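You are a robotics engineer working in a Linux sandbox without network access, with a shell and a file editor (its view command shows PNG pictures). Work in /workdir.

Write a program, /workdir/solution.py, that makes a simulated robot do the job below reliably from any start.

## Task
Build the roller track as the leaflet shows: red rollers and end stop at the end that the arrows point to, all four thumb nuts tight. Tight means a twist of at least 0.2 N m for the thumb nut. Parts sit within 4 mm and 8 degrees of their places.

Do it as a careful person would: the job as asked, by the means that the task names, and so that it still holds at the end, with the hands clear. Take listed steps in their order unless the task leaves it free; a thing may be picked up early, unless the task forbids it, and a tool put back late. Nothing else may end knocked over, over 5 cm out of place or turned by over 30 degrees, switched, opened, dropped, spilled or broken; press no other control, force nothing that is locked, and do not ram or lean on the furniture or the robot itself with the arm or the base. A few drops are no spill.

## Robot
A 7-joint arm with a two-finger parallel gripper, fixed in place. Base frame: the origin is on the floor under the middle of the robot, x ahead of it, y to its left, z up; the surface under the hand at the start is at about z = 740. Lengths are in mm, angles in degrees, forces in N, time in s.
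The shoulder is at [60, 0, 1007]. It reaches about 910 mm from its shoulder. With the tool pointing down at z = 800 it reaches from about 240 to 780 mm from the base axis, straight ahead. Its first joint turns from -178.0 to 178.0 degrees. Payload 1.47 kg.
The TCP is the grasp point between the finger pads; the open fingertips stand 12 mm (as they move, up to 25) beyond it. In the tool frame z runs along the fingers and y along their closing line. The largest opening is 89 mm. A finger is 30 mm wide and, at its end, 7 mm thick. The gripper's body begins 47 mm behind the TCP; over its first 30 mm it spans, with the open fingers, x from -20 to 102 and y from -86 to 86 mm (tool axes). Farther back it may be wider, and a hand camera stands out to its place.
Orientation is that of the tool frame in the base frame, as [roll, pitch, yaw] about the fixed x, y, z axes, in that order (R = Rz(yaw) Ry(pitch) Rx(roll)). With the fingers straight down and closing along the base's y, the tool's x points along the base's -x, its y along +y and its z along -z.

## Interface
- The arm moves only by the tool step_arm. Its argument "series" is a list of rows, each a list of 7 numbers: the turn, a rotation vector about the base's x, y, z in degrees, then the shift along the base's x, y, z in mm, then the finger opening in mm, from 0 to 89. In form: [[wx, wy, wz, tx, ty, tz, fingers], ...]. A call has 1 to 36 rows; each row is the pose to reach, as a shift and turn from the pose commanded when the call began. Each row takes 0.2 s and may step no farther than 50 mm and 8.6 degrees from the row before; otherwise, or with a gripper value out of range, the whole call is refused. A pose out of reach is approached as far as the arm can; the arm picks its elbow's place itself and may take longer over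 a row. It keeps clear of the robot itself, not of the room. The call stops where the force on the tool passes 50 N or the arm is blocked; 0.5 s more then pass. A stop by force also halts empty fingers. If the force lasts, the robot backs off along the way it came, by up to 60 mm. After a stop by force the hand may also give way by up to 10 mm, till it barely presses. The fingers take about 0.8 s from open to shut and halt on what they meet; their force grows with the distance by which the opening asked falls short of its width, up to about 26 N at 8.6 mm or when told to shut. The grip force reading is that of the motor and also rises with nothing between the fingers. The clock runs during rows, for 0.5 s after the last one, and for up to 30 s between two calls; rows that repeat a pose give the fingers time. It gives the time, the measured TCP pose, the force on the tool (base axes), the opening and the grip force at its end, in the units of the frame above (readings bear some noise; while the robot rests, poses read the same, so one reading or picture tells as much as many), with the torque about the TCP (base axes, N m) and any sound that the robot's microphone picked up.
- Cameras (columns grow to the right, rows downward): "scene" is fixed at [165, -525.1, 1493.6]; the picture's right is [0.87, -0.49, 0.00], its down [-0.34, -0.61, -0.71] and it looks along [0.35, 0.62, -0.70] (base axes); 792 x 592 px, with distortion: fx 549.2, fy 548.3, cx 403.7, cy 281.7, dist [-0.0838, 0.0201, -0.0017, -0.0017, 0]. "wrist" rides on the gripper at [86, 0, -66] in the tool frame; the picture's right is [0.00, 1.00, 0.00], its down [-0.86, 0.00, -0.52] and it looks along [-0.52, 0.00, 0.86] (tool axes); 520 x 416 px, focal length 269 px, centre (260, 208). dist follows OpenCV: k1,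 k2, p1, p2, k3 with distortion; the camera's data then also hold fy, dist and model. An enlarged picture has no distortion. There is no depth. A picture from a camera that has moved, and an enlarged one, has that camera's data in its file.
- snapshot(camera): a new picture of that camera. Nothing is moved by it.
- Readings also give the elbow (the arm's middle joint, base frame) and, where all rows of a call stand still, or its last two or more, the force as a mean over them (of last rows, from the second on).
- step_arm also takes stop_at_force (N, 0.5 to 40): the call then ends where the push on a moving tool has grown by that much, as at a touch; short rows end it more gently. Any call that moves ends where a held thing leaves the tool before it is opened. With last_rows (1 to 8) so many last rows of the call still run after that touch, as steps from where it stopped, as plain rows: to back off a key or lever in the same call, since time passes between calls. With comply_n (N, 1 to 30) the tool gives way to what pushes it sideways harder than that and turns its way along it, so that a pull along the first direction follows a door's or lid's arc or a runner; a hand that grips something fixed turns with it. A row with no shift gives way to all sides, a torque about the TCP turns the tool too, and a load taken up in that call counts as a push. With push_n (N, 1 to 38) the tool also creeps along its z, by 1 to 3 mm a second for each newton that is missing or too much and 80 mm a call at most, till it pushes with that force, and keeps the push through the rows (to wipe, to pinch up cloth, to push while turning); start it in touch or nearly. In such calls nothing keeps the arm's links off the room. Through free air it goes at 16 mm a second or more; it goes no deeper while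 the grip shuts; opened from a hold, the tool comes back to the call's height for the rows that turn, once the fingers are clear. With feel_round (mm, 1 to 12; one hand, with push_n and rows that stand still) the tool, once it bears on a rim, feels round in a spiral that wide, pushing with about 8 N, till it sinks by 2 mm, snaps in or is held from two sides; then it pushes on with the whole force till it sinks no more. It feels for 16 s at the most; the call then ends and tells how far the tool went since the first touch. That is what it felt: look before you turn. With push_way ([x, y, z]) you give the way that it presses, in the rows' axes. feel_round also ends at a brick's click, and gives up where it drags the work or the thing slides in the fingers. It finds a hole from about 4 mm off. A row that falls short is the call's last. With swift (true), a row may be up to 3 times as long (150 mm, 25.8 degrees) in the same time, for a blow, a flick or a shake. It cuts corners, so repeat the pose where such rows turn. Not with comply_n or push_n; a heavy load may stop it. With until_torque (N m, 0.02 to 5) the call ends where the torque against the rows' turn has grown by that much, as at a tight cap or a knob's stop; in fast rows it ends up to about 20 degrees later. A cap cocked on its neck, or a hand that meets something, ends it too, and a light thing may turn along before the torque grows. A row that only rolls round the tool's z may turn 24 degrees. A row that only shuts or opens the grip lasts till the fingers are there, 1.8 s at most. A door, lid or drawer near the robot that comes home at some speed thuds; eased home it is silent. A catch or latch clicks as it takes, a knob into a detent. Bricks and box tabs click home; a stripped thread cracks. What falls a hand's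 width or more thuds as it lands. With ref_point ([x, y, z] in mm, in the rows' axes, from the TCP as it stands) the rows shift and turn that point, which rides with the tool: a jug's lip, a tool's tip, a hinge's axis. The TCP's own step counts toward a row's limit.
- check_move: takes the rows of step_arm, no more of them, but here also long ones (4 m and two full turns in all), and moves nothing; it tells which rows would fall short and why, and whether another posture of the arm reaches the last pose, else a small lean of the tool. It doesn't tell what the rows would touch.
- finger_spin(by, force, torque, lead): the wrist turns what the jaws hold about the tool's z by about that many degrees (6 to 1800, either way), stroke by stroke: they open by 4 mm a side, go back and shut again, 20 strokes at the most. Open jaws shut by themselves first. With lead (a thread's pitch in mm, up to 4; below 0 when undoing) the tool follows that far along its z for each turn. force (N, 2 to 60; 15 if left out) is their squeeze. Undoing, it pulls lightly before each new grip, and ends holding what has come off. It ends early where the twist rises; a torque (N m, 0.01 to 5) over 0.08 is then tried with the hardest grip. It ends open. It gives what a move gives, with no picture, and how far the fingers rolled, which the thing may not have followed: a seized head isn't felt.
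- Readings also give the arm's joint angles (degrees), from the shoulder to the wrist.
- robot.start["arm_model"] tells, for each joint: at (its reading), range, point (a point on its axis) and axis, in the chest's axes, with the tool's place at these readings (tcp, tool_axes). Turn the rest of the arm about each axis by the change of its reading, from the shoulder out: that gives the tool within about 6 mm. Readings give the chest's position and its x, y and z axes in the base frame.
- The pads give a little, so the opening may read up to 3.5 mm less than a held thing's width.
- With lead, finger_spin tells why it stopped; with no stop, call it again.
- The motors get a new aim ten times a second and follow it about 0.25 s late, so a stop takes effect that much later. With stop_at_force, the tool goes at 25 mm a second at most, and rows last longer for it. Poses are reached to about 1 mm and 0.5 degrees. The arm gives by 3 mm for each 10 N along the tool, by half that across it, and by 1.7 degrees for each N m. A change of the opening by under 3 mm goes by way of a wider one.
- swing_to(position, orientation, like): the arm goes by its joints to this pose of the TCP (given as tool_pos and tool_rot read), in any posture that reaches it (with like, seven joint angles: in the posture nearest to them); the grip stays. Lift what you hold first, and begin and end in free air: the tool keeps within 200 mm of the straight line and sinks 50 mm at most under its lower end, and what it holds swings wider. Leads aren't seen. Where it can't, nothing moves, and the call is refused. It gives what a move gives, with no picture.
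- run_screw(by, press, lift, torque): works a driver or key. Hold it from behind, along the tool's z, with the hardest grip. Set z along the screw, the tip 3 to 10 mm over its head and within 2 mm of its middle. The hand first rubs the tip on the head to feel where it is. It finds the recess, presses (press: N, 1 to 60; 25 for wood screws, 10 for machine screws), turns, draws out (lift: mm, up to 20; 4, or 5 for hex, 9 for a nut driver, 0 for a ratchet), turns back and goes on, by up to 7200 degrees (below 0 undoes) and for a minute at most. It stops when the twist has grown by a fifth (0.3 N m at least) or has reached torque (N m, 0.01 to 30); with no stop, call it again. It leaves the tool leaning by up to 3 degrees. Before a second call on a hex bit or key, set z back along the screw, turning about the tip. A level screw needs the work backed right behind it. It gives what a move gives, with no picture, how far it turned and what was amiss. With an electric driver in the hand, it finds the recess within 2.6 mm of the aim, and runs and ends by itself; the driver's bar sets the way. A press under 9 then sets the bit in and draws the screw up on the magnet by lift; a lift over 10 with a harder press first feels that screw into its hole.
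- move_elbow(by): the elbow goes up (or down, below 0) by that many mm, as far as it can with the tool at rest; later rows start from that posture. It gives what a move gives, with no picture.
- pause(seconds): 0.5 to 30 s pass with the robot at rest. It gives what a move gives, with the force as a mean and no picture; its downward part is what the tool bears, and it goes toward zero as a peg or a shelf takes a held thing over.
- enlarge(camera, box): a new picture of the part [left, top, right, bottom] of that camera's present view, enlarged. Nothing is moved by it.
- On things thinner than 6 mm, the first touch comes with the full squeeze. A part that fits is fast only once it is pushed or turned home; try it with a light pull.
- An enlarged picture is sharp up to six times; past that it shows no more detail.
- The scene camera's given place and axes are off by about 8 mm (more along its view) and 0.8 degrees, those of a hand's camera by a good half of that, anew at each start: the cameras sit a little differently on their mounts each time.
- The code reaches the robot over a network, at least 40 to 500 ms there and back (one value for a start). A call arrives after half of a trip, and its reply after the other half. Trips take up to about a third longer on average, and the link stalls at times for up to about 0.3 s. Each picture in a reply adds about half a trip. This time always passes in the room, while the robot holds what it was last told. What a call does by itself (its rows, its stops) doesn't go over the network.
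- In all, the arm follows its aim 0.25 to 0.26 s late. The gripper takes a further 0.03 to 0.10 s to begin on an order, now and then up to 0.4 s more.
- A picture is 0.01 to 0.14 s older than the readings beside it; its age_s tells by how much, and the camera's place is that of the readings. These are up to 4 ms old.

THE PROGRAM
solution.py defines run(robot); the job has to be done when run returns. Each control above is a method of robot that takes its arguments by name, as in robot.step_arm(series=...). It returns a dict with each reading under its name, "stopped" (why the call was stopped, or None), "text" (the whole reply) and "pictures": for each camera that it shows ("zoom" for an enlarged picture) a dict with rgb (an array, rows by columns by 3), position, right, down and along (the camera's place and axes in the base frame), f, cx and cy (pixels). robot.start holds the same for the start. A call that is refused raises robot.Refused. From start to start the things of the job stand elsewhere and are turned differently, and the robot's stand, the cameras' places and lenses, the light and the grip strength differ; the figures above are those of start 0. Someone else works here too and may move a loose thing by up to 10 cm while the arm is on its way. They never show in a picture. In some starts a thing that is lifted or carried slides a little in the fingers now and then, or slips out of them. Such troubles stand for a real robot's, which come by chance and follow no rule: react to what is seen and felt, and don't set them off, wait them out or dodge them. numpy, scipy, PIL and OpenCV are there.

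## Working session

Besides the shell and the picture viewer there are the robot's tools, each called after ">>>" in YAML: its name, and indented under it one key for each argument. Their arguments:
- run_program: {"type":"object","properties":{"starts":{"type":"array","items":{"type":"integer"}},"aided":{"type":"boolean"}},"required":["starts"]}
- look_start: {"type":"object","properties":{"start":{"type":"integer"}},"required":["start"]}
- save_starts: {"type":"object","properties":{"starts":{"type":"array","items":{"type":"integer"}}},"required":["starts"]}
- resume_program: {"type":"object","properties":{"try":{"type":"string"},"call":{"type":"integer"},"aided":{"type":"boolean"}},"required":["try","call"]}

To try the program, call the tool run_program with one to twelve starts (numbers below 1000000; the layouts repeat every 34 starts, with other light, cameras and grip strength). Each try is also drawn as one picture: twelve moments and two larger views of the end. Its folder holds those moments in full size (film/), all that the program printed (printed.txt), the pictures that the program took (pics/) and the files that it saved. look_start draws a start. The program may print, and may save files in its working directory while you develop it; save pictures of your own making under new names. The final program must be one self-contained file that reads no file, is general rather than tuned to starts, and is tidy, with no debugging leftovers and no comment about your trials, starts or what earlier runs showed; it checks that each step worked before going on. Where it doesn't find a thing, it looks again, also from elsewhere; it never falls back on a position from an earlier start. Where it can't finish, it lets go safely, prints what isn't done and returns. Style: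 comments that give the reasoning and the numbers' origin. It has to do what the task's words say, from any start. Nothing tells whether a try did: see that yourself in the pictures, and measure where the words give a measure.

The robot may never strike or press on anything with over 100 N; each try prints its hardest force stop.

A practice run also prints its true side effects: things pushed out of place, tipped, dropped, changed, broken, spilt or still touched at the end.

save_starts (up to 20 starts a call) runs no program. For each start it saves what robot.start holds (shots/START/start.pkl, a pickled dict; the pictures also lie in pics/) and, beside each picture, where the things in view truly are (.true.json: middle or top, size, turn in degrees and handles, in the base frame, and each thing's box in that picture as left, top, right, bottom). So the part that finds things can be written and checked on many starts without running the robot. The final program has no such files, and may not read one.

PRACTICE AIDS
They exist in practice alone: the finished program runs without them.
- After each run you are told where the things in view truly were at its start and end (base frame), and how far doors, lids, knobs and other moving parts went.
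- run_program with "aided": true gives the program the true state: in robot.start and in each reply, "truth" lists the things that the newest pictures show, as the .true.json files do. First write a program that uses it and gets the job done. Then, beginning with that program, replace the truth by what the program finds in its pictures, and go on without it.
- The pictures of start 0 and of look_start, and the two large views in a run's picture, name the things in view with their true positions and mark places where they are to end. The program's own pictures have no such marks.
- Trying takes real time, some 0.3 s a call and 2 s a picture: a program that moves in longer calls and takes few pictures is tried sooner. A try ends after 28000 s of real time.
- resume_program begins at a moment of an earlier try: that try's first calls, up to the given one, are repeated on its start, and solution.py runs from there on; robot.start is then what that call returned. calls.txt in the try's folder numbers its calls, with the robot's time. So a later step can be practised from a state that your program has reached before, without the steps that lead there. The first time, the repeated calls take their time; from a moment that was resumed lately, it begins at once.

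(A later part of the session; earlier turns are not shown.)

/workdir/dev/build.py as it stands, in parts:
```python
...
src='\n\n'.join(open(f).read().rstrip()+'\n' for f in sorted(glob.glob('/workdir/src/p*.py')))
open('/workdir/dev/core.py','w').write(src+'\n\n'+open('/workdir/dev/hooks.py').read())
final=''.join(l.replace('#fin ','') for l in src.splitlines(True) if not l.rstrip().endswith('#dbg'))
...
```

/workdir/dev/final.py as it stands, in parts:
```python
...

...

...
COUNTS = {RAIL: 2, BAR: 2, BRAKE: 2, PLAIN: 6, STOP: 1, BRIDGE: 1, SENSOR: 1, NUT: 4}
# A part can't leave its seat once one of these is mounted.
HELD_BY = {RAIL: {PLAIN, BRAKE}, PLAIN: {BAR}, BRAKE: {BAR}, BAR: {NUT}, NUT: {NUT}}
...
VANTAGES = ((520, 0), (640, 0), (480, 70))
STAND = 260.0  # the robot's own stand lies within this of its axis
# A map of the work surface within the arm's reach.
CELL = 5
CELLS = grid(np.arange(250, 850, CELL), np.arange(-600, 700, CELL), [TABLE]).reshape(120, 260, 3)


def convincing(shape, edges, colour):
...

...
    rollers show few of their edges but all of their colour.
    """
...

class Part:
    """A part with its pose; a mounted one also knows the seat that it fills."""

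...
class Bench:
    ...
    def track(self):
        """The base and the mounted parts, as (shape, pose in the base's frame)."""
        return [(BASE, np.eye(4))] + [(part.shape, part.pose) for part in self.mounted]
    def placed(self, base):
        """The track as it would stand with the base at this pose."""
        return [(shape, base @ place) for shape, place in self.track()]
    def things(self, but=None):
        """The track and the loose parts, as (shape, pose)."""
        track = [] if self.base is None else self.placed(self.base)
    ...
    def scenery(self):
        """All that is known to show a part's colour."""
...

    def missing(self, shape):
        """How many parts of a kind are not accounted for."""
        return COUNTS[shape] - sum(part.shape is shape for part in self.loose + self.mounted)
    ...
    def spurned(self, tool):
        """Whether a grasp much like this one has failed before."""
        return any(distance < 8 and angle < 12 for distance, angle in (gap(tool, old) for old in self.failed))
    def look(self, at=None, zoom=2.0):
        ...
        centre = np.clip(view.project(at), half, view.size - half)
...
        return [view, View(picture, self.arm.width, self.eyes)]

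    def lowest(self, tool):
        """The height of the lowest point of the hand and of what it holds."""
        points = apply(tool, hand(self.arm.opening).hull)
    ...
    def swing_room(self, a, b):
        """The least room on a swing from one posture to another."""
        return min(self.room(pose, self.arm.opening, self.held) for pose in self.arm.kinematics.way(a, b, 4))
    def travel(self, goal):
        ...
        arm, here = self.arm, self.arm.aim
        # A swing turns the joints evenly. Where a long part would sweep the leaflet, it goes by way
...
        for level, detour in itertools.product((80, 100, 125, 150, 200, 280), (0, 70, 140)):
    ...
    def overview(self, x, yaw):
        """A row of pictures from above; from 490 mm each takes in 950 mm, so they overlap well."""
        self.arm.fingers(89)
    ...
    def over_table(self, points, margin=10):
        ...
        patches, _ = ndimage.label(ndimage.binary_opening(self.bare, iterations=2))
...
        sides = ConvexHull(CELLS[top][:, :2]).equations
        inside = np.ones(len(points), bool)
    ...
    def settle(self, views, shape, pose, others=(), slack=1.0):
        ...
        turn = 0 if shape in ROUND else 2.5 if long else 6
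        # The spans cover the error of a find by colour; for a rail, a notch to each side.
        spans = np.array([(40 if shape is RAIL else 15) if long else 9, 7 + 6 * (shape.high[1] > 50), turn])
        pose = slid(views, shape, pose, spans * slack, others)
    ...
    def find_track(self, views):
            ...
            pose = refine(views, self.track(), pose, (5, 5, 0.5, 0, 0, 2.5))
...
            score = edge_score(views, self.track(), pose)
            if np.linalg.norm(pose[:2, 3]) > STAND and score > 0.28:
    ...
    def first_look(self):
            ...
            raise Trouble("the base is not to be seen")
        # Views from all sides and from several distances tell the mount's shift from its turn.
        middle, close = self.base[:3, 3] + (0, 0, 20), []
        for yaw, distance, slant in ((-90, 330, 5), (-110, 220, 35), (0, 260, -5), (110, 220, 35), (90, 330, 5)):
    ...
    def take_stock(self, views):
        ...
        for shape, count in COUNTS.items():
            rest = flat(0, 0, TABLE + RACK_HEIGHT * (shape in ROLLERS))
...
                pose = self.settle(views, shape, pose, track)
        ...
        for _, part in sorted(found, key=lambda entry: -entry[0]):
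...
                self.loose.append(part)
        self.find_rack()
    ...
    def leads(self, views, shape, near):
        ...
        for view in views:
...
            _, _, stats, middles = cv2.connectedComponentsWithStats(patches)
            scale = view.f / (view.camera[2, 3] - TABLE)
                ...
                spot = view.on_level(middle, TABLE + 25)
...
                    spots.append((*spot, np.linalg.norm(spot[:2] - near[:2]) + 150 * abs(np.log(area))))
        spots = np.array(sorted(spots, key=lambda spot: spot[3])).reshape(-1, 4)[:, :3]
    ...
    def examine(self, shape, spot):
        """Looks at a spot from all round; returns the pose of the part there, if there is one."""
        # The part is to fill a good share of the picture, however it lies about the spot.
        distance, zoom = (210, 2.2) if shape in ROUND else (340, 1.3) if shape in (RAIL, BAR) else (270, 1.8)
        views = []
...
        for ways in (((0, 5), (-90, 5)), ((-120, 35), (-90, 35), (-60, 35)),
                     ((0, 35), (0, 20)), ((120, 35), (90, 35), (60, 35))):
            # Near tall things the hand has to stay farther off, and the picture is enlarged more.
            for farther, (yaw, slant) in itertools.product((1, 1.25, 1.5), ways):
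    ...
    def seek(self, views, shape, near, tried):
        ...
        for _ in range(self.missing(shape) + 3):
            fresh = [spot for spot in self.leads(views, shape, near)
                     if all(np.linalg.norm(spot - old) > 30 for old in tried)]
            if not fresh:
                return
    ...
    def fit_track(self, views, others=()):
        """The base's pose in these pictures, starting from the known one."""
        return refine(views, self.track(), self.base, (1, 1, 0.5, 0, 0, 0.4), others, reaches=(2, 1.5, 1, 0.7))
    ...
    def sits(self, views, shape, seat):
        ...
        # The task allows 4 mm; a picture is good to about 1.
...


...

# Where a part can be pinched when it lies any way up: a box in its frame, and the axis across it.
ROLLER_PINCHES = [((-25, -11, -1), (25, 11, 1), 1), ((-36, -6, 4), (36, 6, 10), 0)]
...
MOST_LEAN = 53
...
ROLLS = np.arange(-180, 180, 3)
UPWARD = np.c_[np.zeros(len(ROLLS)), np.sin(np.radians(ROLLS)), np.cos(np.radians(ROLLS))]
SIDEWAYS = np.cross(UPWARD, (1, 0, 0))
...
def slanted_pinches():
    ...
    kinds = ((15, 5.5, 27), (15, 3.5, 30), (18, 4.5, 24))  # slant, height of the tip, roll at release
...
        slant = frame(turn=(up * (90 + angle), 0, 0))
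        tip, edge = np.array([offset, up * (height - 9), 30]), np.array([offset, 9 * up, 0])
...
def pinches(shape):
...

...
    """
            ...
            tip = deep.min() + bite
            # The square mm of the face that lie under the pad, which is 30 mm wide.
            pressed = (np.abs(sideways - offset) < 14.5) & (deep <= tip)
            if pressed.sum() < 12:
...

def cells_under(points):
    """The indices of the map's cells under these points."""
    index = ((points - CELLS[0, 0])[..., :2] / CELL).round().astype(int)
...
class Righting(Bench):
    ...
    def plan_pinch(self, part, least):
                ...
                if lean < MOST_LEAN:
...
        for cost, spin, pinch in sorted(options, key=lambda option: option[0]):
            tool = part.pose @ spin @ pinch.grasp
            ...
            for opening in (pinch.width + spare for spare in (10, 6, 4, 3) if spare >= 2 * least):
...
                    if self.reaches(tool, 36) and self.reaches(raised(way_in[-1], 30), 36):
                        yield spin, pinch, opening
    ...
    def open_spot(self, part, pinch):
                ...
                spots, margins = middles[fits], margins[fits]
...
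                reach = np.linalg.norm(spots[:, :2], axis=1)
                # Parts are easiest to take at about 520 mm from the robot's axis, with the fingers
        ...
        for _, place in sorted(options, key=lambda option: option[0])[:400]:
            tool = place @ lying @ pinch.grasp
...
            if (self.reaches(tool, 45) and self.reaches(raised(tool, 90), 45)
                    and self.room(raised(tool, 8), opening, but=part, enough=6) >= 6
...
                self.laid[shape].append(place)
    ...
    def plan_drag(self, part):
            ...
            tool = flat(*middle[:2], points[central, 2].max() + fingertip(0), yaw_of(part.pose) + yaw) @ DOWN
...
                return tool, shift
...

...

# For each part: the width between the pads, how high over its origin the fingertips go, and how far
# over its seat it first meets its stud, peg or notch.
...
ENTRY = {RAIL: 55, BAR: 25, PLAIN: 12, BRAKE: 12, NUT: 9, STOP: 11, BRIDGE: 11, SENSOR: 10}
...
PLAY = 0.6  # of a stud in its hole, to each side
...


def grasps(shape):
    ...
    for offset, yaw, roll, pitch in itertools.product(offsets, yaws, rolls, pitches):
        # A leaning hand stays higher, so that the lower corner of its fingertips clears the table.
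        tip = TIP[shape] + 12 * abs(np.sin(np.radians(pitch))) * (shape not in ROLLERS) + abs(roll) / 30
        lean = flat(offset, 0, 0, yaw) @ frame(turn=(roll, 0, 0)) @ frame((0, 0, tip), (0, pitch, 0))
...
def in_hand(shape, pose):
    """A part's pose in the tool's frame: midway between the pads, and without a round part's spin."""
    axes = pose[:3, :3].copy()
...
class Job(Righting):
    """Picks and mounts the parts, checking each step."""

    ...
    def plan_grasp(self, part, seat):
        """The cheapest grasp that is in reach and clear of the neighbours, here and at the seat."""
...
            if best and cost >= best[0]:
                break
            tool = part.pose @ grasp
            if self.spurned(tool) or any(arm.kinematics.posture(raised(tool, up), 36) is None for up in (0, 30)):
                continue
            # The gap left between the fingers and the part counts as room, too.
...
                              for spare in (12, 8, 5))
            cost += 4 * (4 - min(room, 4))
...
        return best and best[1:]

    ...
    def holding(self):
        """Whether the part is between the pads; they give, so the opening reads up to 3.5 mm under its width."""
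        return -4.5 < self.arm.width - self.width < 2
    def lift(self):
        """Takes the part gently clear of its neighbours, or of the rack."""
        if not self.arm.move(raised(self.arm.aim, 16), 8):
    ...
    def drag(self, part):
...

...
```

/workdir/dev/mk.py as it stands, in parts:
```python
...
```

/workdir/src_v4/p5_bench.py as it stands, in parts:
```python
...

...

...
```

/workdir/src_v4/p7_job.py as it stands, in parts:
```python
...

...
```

```bash
cd /workdir && cat > /tmp/t2.py <<'E'
import sys; sys.path.insert(0,'/workdir/dev')
from edit import F
f=F(5)
f.t='# ---- Knowing what lies where\n\n'+f.t
f.sub('TABLE = 740.0\n','TABLE = 740.0  # the height of the work surface, as given with the robot\n')
f.sub('RACK_HEIGHT = 19.0\n',"RACK_HEIGHT = 19.0  # of a roller's axis in its rack\n")
f.sub('VANTAGES = ((520, 0), (640, 0), (480, 70))  # x and yaw of a row of pictures from above\n',
 '# Rows of three pictures from above, as (x, yaw): one covers what the arm can reach, and the others\n# look past whatever may hide a part.\nVANTAGES = ((520, 0), (640, 0), (480, 70))\n')
f.sub('CELL = 5\n','# A map of the work surface within the arm\'s reach.\nCELL = 5\n')
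f.doc('convincing',"""Whether the scores of judge show a part to be there.

A true fit finds over half of its edges, a chance fit about a third. From afar the round, shiny
rollers show few of their edges but all of their colour.""")
f.doc('Part',"A part with its pose; a mounted one also knows the seat that it fills.")
f.doc('Bench.track',"The base and the mounted parts, as (shape, pose in the base's frame).")
f.doc('Bench.placed',"The track as it would stand with the base at this pose.")
f.doc('Bench.things',"The track and the loose parts, as (shape, pose).")
f.doc('Bench.missing',"How many parts of a kind are not accounted for.")
f.doc('Bench.spurned',"Whether a grasp much like this one has failed before.")
f.doc('Bench.lowest',"The height of the lowest point of the hand and of what it holds.")
f.doc('Bench.swing_room',"The least room on a swing from one posture to another.")
f.doc('Bench.overview',"A row of pictures from above; from 490 mm each takes in 950 mm, so they overlap well.")
f.sub('''        return self.things() + [(ARROWS, self.base), (STUDS, self.base)] + [thing for thing in self.fixtures if thing[0] is LEAFLET]''',
'''        leaflet = [thing for thing in self.fixtures if thing[0] is LEAFLET]
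        return self.things() + [(ARROWS, self.base), (STUDS, self.base)] + leaflet''')
f.sub('''        picture = self.robot.enlarge(camera="wrist", box=np.r_[centre - half, centre + half].tolist())["pictures"]["zoom"]
''','''        box = np.r_[centre - half, centre + half].tolist()
        picture = self.robot.enlarge(camera="wrist", box=box)["pictures"]["zoom"]
''')
f.sub('''        # A swing turns the joints evenly. Where a long part would sweep the leaflet, it goes by way
        # of a pose nearer the robot.''','''        # A swing turns the joints evenly. Where a long part would sweep the leaflet, it goes by way
        # of a pose nearer the robot. The lowest level clears the studs by 15 mm, and 12 mm of room
        # is twice the error of the arm's model.''')
f.sub('''        top = np.isin(patches, patches[self.bare & (np.linalg.norm(CELLS - self.base[:3, 3], axis=2) < 250)]) & (patches > 0)
''','''        near = np.linalg.norm(CELLS - self.base[:3, 3], axis=2) < 250
        top = np.isin(patches, patches[self.bare & near]) & (patches > 0)
''')
f.before('spans = np.array([(40','The spans cover the error of a find by colour; for a rail, a notch to each side.')
f.sub('            # The base fits with a score of 0.4 to 0.6, anything else with under 0.2.\n',
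      "            # From this high the base shows about half of its edges, and a chance fit under a fifth.\n")
f.before('middle, close = self.base','Views from all sides and from several distances tell the mount\'s shift from its turn.')
f.sub('''            for pose in blobs(views, shape, flat(0, 0, TABLE + RACK_HEIGHT * (shape in ROLLERS)), self.base[:2, 3], 620, count + 5):''',
'''            rest = flat(0, 0, TABLE + RACK_HEIGHT * (shape in ROLLERS))
            for pose in blobs(views, shape, rest, self.base[:2, 3], 620, count + 5):''')
f.sub('''            if self.missing(part.shape) and all(clearance(part.shape, part.pose, *thing, 1) > -3 for thing in self.things()):
''','''            apart = all(clearance(part.shape, part.pose, *thing, 1) > -3 for thing in self.things())
            if self.missing(part.shape) and apart:
''')
f.sub('''            patches = cv2.morphologyEx(np.uint8(view.unexplained(shape.colour, things) > 0), cv2.MORPH_OPEN, np.ones((3, 3)))
''','''            patches = np.uint8(view.unexplained(shape.colour, things) > 0)
            patches = cv2.morphologyEx(patches, cv2.MORPH_OPEN, np.ones((3, 3)))
''')
f.sub('''                if 0.12 < area < 4 and all(fixture.distance(apply(inv(pose), [spot]))[0] > 0 for fixture, pose in self.fixtures):
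''','''                outside = all(fixture.distance(apply(inv(pose), [spot]))[0] > 0 for fixture, pose in self.fixtures)
                # The area counts in the part's own outlines: it may be mostly hidden, or lie by others.
                if 0.12 < area < 4 and outside:
''')
f.before('distance, zoom = (210','The part is to fill a good share of the picture, however it lies about the spot.')
f.sub('''        for ways in (((0, 5), (-90, 5)), ((-120, 35), (-90, 35), (-60, 35)), ((0, 35), (0, 20)), ((120, 35), (90, 35), (60, 35))):
''','''        # One view from above and three from the sides, each with its stand-ins, as (yaw, slant).
        for ways in (((0, 5), (-90, 5)), ((-120, 35), (-90, 35), (-60, 35)),
                     ((0, 35), (0, 20)), ((120, 35), (90, 35), (60, 35))):
''')
f.sub('''            fresh = [spot for spot in self.leads(views, shape, near) if all(np.linalg.norm(spot - old) > 30 for old in tried)]
''','''            fresh = [spot for spot in self.leads(views, shape, near)
                     if all(np.linalg.norm(spot - old) > 30 for old in tried)]
''')
f.doc('Bench.fit_track',"The base's pose in these pictures, starting from the known one.")
f.sub('''        return Part(shape, inv(self.base) @ pose, seat) if edges > 0.4 and gap(self.base @ seat, pose)[0] < 3 else None''',
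'''        near = gap(self.base @ seat, pose)[0] < 3
        return Part(shape, inv(self.base) @ pose, seat) if edges > 0.4 and near else None''')
f.save()

f=F(6)
f.t='# ---- Standing a fallen part upright\n\n'+f.t
f.sub('ROLLS = np.arange(-180, 180, 3)\n',"# Rolls of a part about its x, and for each the room's up and sideways in the part's frame.\nROLLS = np.arange(-180, 180, 3)\n")
f.sub('''    for (rank, (angle, height, roll)), up, yaw, offset in itertools.product(enumerate(kinds), (-1, 1), (0, 180), (0, -12, 12, -24, 24)):
''','''    choices = itertools.product(enumerate(kinds), (-1, 1), (0, 180), (0, -12, 12, -24, 24))
    for (rank, (angle, height, roll)), up, yaw, offset in choices:
''')
f.doc('pinches',"""All the ways to pinch a part, in its own frame.

The cost is low where the part ends nearly upright and has little way to fall, where the hand leans
little and clears the table, and where the pads cover much of the part near its centre of mass.""")
f.before('pressed = (np.abs(sideways','The square mm of the face that lie under the pad, which is 30 mm wide.')
f.doc('cells_under',"The indices of the map's cells under these points.")
f.sub('''                    options.append((pinch.cost + lean / 25 + self.tried[shape, pinch.width, abs(pinch.roll)], spin, pinch))
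''','''                    # A kind of pinch that has been used already gives way to the others.
                    used = self.tried[shape, pinch.width, abs(pinch.roll)]
                    options.append((pinch.cost + lean / 25 + used, spin, pinch))
''')
f.sub('''                if (clearance(hand(opening), pinch.grasp, shape, np.eye(4), 2) > 0.9
                        and all(self.room(pose, opening, but=part, enough=4, ground=False) > least for pose in way_in)):
''','''                rooms = (self.room(pose, opening, but=part, enough=4, ground=False) for pose in way_in)
                around = clearance(hand(opening), pinch.grasp, shape, np.eye(4), 2) > 0.9
                if around and all(room > least for room in rooms):
''')
f.sub('''                clear = (tall[cells_under(spots[:, None] + apply(turn, palm))] < level + (palm[:, 2] - 6).clip(2)).all(1)
''','''                beneath = tall[cells_under(spots[:, None] + apply(turn, palm))]
                clear = (beneath < level + (palm[:, 2] - 6).clip(2)).all(1)
''')
f.sub('''            tool = place @ lying @ pinch.grasp
''','''            tool = place @ lying @ pinch.grasp
            rooms = (self.room(pose, opening, but=part, enough=3, ground=False) for pose in (tool, drawn_back(tool)))
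''')
f.sub('''                    and all(self.room(pose, opening, but=part, enough=3, ground=False) >= 3 for pose in (tool, drawn_back(tool)))):''',
'''                    and all(room >= 3 for room in rooms)):''')
f.sub('''            if all(self.reaches(pose, 36) and self.room(pose, 0, but=part, enough=2) > 1 for pose in (tool, frame(shift) @ tool)):''',
'''            ends = tool, frame(shift) @ tool
            if all(self.reaches(pose, 36) and self.room(pose, 0, but=part, enough=2) > 1 for pose in ends):''')
f.save()

f=F(7)
f.t='# ---- The job\n\n'+f.t
f.sub('STROKE, THREAD_PITCH = 140, 1.25\n',"STROKE = 140  # the wrist's roll to each side, well short of its stops\nTHREAD_PITCH = 1.25  # M8\n")
f.sub('STEPS = ((RAIL,), ROLLERS, (BAR,), (NUT,), (BRIDGE,), (SENSOR,), (STOP,))\n',"STEPS = ((RAIL,), ROLLERS, (BAR,), (NUT,), (BRIDGE,), (SENSOR,), (STOP,))  # the leaflet's order\n")
f.before('tip = TIP[shape] + 12','A leaning hand stays higher, so that the lower corner of its fingertips clears the table.')
f.doc('in_hand',"A part's pose in the tool's frame: midway between the pads, and without a round part's spin.")
f.doc('Job',"Picks and mounts the parts, checking each step.")
f.sub('''        shape, best = part.shape, None
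        turn = lambda grasp: abs(self.arm.twist(part.pose @ grasp) - self.arm.twist(self.arm.aim)) / 200
        for cost, grasp in sorted(((cost + turn(grasp), grasp) for cost, grasp in grasps(shape)), key=lambda g: g[0]):
''','''        arm, shape, best = self.arm, part.shape, None
        # Of like grasps, the one that needs the least roll of the wrist wins.
        options = [(cost + abs(arm.twist(part.pose @ grasp) - arm.twist(arm.aim)) / 200, grasp)
                   for cost, grasp in grasps(shape)]
        for cost, grasp in sorted(options, key=lambda option: option[0]):
''')
f.sub("any(self.arm.kinematics.posture(raised(tool, up), 36) is None for up in (0, 30))","any(arm.kinematics.posture(raised(tool, up), 36) is None for up in (0, 30))")
f.sub('''            room, opening = max((min(spare / 2, self.room(tool, WIDTH[shape] + spare, but=part, enough=6) + 0.5), WIDTH[shape] + spare)
                                for spare in (12, 8, 5))
            cost += 4 * (4 - min(room, 4))
            if room > 1 and (not best or cost < best[0]) and self.seatings(Part(shape, in_hand(shape, inv(grasp))), seat, part):
                best = cost, grasp, opening
''','''            room, spare = max((min(spare / 2, self.room(tool, WIDTH[shape] + spare, but=part, enough=6) + 0.5), spare)
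                              for spare in (12, 8, 5))
            cost += 4 * (4 - min(room, 4))
            held = Part(shape, in_hand(shape, inv(grasp)))
            if room > 1 and (not best or cost < best[0]) and self.seatings(held, seat, part):
                best = cost, grasp, WIDTH[shape] + spare
''')
f.sub('''        # The pads give, so the opening reads up to 3.5 mm under the width.
''','')
f.doc('Job.holding',"Whether the part is between the pads; they give, so the opening reads up to 3.5 mm under its width.")
f.doc('Job.lift',"Takes the part gently clear of its neighbours, or of the rack.")
f.doc('Job.find_again',"Sees how a part has come to lie that the hand has just left.")
f.doc('Job.stand_clear',"Goes straight up, and opens wide so that the camera sees past the fingers.")
f.before('if arm.move(raised(tool, 6), 15, stop_at_force=5) and','Rubber on the part holds better than the part on the table, so a push of 8 N takes it along.')
f.before('for slack in (1, 0, 0, 0):','The part may slide on any move, so it is measured anew till the last correction is a small one.')
f.before('depths = np.r_[2:11:2','Rows are short where the part meets its stud and where it comes home, to stop gently there.')
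f.sub('''            while way * end < STROKE - 5 and self.room(arm.aim @ flat(0, 0, 0, end + 10 * way - now), 34, enough=5) >= 5:
                end += 10 * way
''','''            while way * end < STROKE - 5:
                if self.room(arm.aim @ flat(0, 0, 0, end + 10 * way - now), 34, enough=5) < 5:
                    break
                end += 10 * way
''')
f.before('arm.move(raised(arm.aim, -0.8))','The arm gives by 0.3 mm for each newton, so this adds under 3 N.')
f.doc('Job.tighten',"Runs the nut down its stud, stroke by stroke, and tightens it.")
f.sub('''        def regrip(centred):
''','''        def regrip(centred):
            """Grips anew with the wrist wound back, 4 mm clear of the nut, and follows it down the stud."""
''')
f.before('while turned < 3300:','The 9 mm of thread take 2600 degrees. A free nut needs far less twist than 0.15 N m.')
f.before('for wanted in (0.27, 0.27','''The task asks for 0.2 N m. A slow stroke goes on till the pads slip on the nut, and a fresh grip
then has to feel more than that twist, by a margin for the reading's noise.''')
f.sub('''                arm.feel_in()''','''                # Its plug is a close fit in the bridge's bore.
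                arm.feel_in()''')
f.before('home = self.holding() and','A part that rests on a stud\'s or peg\'s top stops 9 mm short or more.')
f.doc('Job.studs_in_reach',"Whether the upright hand, as it turns a nut, gets over each stud with the base so shifted.")
f.sub('''        if shape is BAR:
            log("bar"''','''        if shape is BAR:
            # The press against the studs tells its place better than a picture does.
            log("bar"''')
f.sub('''            seats = [flat((i - 3.5) * NOTCH_PITCH, 0, AXLE_HEIGHT, 90) for i in (range(6) if shape is PLAIN else (7, 6))]
''','''            notches = range(6) if shape is PLAIN else (7, 6)  # counted the way that the arrows point
            seats = [flat((i - 3.5) * NOTCH_PITCH, 0, AXLE_HEIGHT, 90) for i in notches]
''')
f.sub('''            way = 1 if shape is STOP else -1
            a, b = (apply(bar.pose, (way * np.sign(bar.pose[0, 0]) * PEG_X, 0, 0))[:2] for bar in self.mounted if bar.shape is BAR)
''','''            # The stop goes on the pegs at the end that the arrows point to, the bridge on the others.
            way = 1 if shape is STOP else -1
            bars = [part.pose for part in self.mounted if part.shape is BAR]
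            a, b = (apply(bar, (way * np.sign(bar[0, 0]) * PEG_X, 0, 0))[:2] for bar in bars)
''')
f.doc('Job.on_track',"Whether a part's middle lies over the base.")
f.doc('Job.recover',"Frees the hand and finds out anew where everything is.")
f.before('if goes[len(self.mounted)] > 20:','A fallen part may take several goes to come upright; a go that ends in trouble counts twice.')
f.sub('''        left = {shape.name: count - sum(part.shape is shape for part in job.mounted) for shape, count in COUNTS.items()}
        print(f"Not finished: {trouble}. Not mounted:", ", ".join(f"{count} {name}" for name, count in left.items() if count))''',
'''        left = collections.Counter(COUNTS) - collections.Counter(part.shape for part in job.mounted)
        names = ", ".join(f"{count} x {shape.name}" for shape, count in left.items())
        print(f"Not finished: {trouble}. Not mounted: {names or 'none, but the last look is wanting'}.")''')
f.doc('run',"Builds the track; if it can't, it lets go and prints what is left to do.")
f.save()
E
python3 /tmp/t2.py && python3 dev/build.py && awk 'length>120{print FILENAME": "FNR": "length}' dev/final.py; wc dev/final.py; python3 -m pyflakes dev/final.py 2>&1 | head
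```

```text
  2218  15241 114804 dev/final.py
python3.13: No module named pyflakes
```

```bash
cd /workdir && cat > /tmp/t3.py <<'E'
import sys; sys.path.insert(0,'/workdir/dev')
from edit import F
f=F(7)
f.sub('''            except (Trouble, self.robot.Refused) as trouble:
                log("TROUBLE", trouble, DEV["n"]); save_state(self)  #dbg
''','''            # A ValueError comes from a fit that had nothing to go on; new pictures mend that, too.
            except (Trouble, ValueError, self.robot.Refused) as trouble:
                log("TROUBLE", trouble, DEV["n"], __import__("traceback").format_exc() * isinstance(trouble, ValueError)); save_state(self)  #dbg
''')
f.sub('''    except (Trouble, robot.Refused) as trouble:
        with contextlib.suppress(Trouble, robot.Refused):
''','''    except Exception as trouble:
        log("END", __import__("traceback").format_exc())  #dbg
        # Whatever went wrong, nothing is to stay in the fingers.
        with contextlib.suppress(Exception):
''')
f.sub("{names or 'none, but the last look is wanting'}.\")","{names or 'none, but unchecked'}.\")")
f.save()
E
python3 /tmp/t3.py && python3 dev/mk.py 1500 && tail -25 dev/final.py && python3 dev/replay.py /workdir/dev/final.py 025_start136; cat /tmp/ex028.txt /tmp/ex030.txt | grep -v "^ok\|^nan" | cut -c1-260; cat /tmp/ex028.txt /tmp/ex030.txt | cut -d' ' -f1 | sort | uniq -c; pgrep -f exam_all | wc -l
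```

```text
                    if not self.due():
                        return
            # A ValueError comes from a fit that had nothing to go on; new pictures mend that, too.
            except (Trouble, ValueError, self.robot.Refused) as trouble:
                goes[len(self.mounted)] += 1
                troubled, reason = True, str(trouble)
            # A fallen part may take several goes to come upright; a go that ends in trouble counts twice.
            if goes[len(self.mounted)] > 20:
                raise Trouble(reason if troubled else "a part does not come upright")


def run(robot):
    """Builds the track; if it can't, it lets go and prints what is left to do."""
    job = Job(robot)
    try:
        job.first_look()
        job.build()
        print("The roller track is built.")
    except Exception as trouble:
        # Whatever went wrong, nothing is to stay in the fingers.
            job.let_go()
        left = collections.Counter(COUNTS) - collections.Counter(part.shape for part in job.mounted)
        names = ", ".join(f"{count} x {shape.name}" for shape, count in left.items())
        print(f"Not finished: {trouble}. Not mounted: {names or 'none, but unchecked'}.")
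The roller track is built.
rejected 028_start175:645 tray sensor 943 e0.31 c0.68 tilt 131 err [ -80.3 -736.3    3.    13.2  180. ] 12s
rejected 028_start176:627 tray sensor 936 e0.31 c0.54 tilt 133 err [ -92.4 -639.9  -33.2   29.2  136. ] 9s
WRONG 030_start181:273 guide bar 4523 e0.90 c0.99 tilt 171 err [-0.6  0.7 -9.4 -0.1  9. ] 8s
      lumps [4523]
  fits [(93, 306, 360, 0.64), (87, 320, 377, 0.66), (92, 147, 183, 0.49), (83, 132, 194, 0.5), (178, 289, 362, 0.68), (88, 333, 392, 0.67), (88, 333, 392, 0.68), (171, 398, 586, 0.9), (94, 321, 378, 0.66), (94, 325, 383, 0.67), (171, 398, 586, 0.9), (106, 230,
rejected 032_start205:292 plain roller 5479 e0.17 c0.88 tilt 28 err [ 67.2 328.4  43.    2.6  90. ] 8s
rejected 032_start205:310 plain roller 568 e0.16 c0.58 tilt 0 err [-287.5  -71.7  -30.7    7.    90. ] 16s
rejected 032_start205:322 plain roller 738 e0.15 c0.87 tilt 2 err [-373.8  -68.3   -4.2   -5.9   90. ] 22s
rejected 032_start205:334 plain roller 483 e0.13 c0.58 tilt 0 err [-299.1   53.   -30.1    6.9   90. ] 21s
rejected 032_start205:544 plain roller 6140 e0.13 c0.27 tilt 1 err [ 88.6 319.6 -21.  -22.8  90. ] 10s
      2 
      1 WRONG
     32 nan
    111 ok
      7 rejected
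3
```

```bash
cd /workdir && cat > /tmp/t4.py <<'E'
import sys; sys.path.insert(0,'/workdir/dev')
from edit import F
f=F(3)
f.sub('''        pose = max((refine(views, shape, start, freedom, others) for start in shifted), key=merit)
''','''        pose = max((refine(views, shape, start, freedom, others) for start in shifted), key=merit)
    elif shape in (BAR, STOP):
        # These fit nearly as well the other way up: only the pegs, or the holes, tell.
        flipped = pose @ frame(np.add(*shape.blocks[0]), (180, 0, 0))
        pose = max((pose, refine(views, shape, flipped, freedom, others)), key=merit)
''')
f.save()
E
python3 /tmp/t4.py && python3 dev/mk.py 1500 && OMP_NUM_THREADS=1 python3 dev/exam.py 030_start181:273 | cut -c1-400; pkill -f exam_all; tail -12 /tmp/ex028.txt | cut -c1-150
```

```text
  lumps [4523]
  fits [(93, 306, 360, 0.64), (87, 320, 377, 0.66), (92, 147, 183, 0.49), (83, 132, 194, 0.5), (178, 289, 362, 0.68), (88, 333, 392, 0.67), (88, 333, 392, 0.68), (171, 398, 586, 0.9), (94, 321, 378, 0.66), (94, 325, 383, 0.67), (171, 398, 586, 0.9), (106, 230, 270, 0.56)]
030_start181 273 guide bar 4523 (0.87 0.99 1.00) [695.38 245.11 753.73] tilt 8.66 [-0.4 -0.8  0.6 -0.1  9. ] 16.0s
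rejected 028_start176:627 tray sensor 936 e0.31 c0.54 tilt 133 err [ -92.4 -639.9  -33.2   29.2  136. ] 9s
ok 028_start177:53 notched rail 10850 e0.66 c0.95 tilt 90 err [ 0.6 -0.2 -0.4 -0.2 90. ] 17s
ok 028_start177:88 notched rail 7587 e0.62 c0.92 tilt 90 err [ 0.2  0.6 -0.5  0.  90. ] 17s
ok 028_start177:142 notched rail 7023 e0.78 c0.96 tilt 0 err [ 0.5  0.7 -0.4  0.2  0. ] 18s
ok 028_start177:161 notched rail 7397 e0.77 c0.97 tilt 0 err [ 0.7  0.6 -0.4  0.2  0. ] 12s
ok 028_start177:204 notched rail 10458 e0.74 c1.00 tilt 0 err [ 0.4  0.5 -0.2  0.2  0. ] 14s
ok 028_start177:223 notched rail 11451 e0.72 c0.97 tilt 0 err [ 0.6  0.7 -0.6  0.2  0. ] 14s
ok 028_start177:443 guide bar 4660 e0.84 c1.00 tilt 91 err [ 0.1 -0.4 -0.3 -0.4 90. ] 11s
ok 028_start177:479 guide bar 4412 e0.84 c0.99 tilt 0 err [ 0.5  0.1 -0.2 -0.4  0. ] 11s
nan 028_start177:529 thumb nut 1123 e0.54 c0.91 tilt 118 err [nan nan nan nan] 12s
nan 028_start177:565 thumb nut 1158 e0.82 c1.00 tilt 0 err [nan nan nan nan] 7s
ok 028_start177:677 sensor bridge 4871 e0.84 c1.00 tilt 0 err [-0.2  0.9 -0.4 -0.4  0. ] 15s
```

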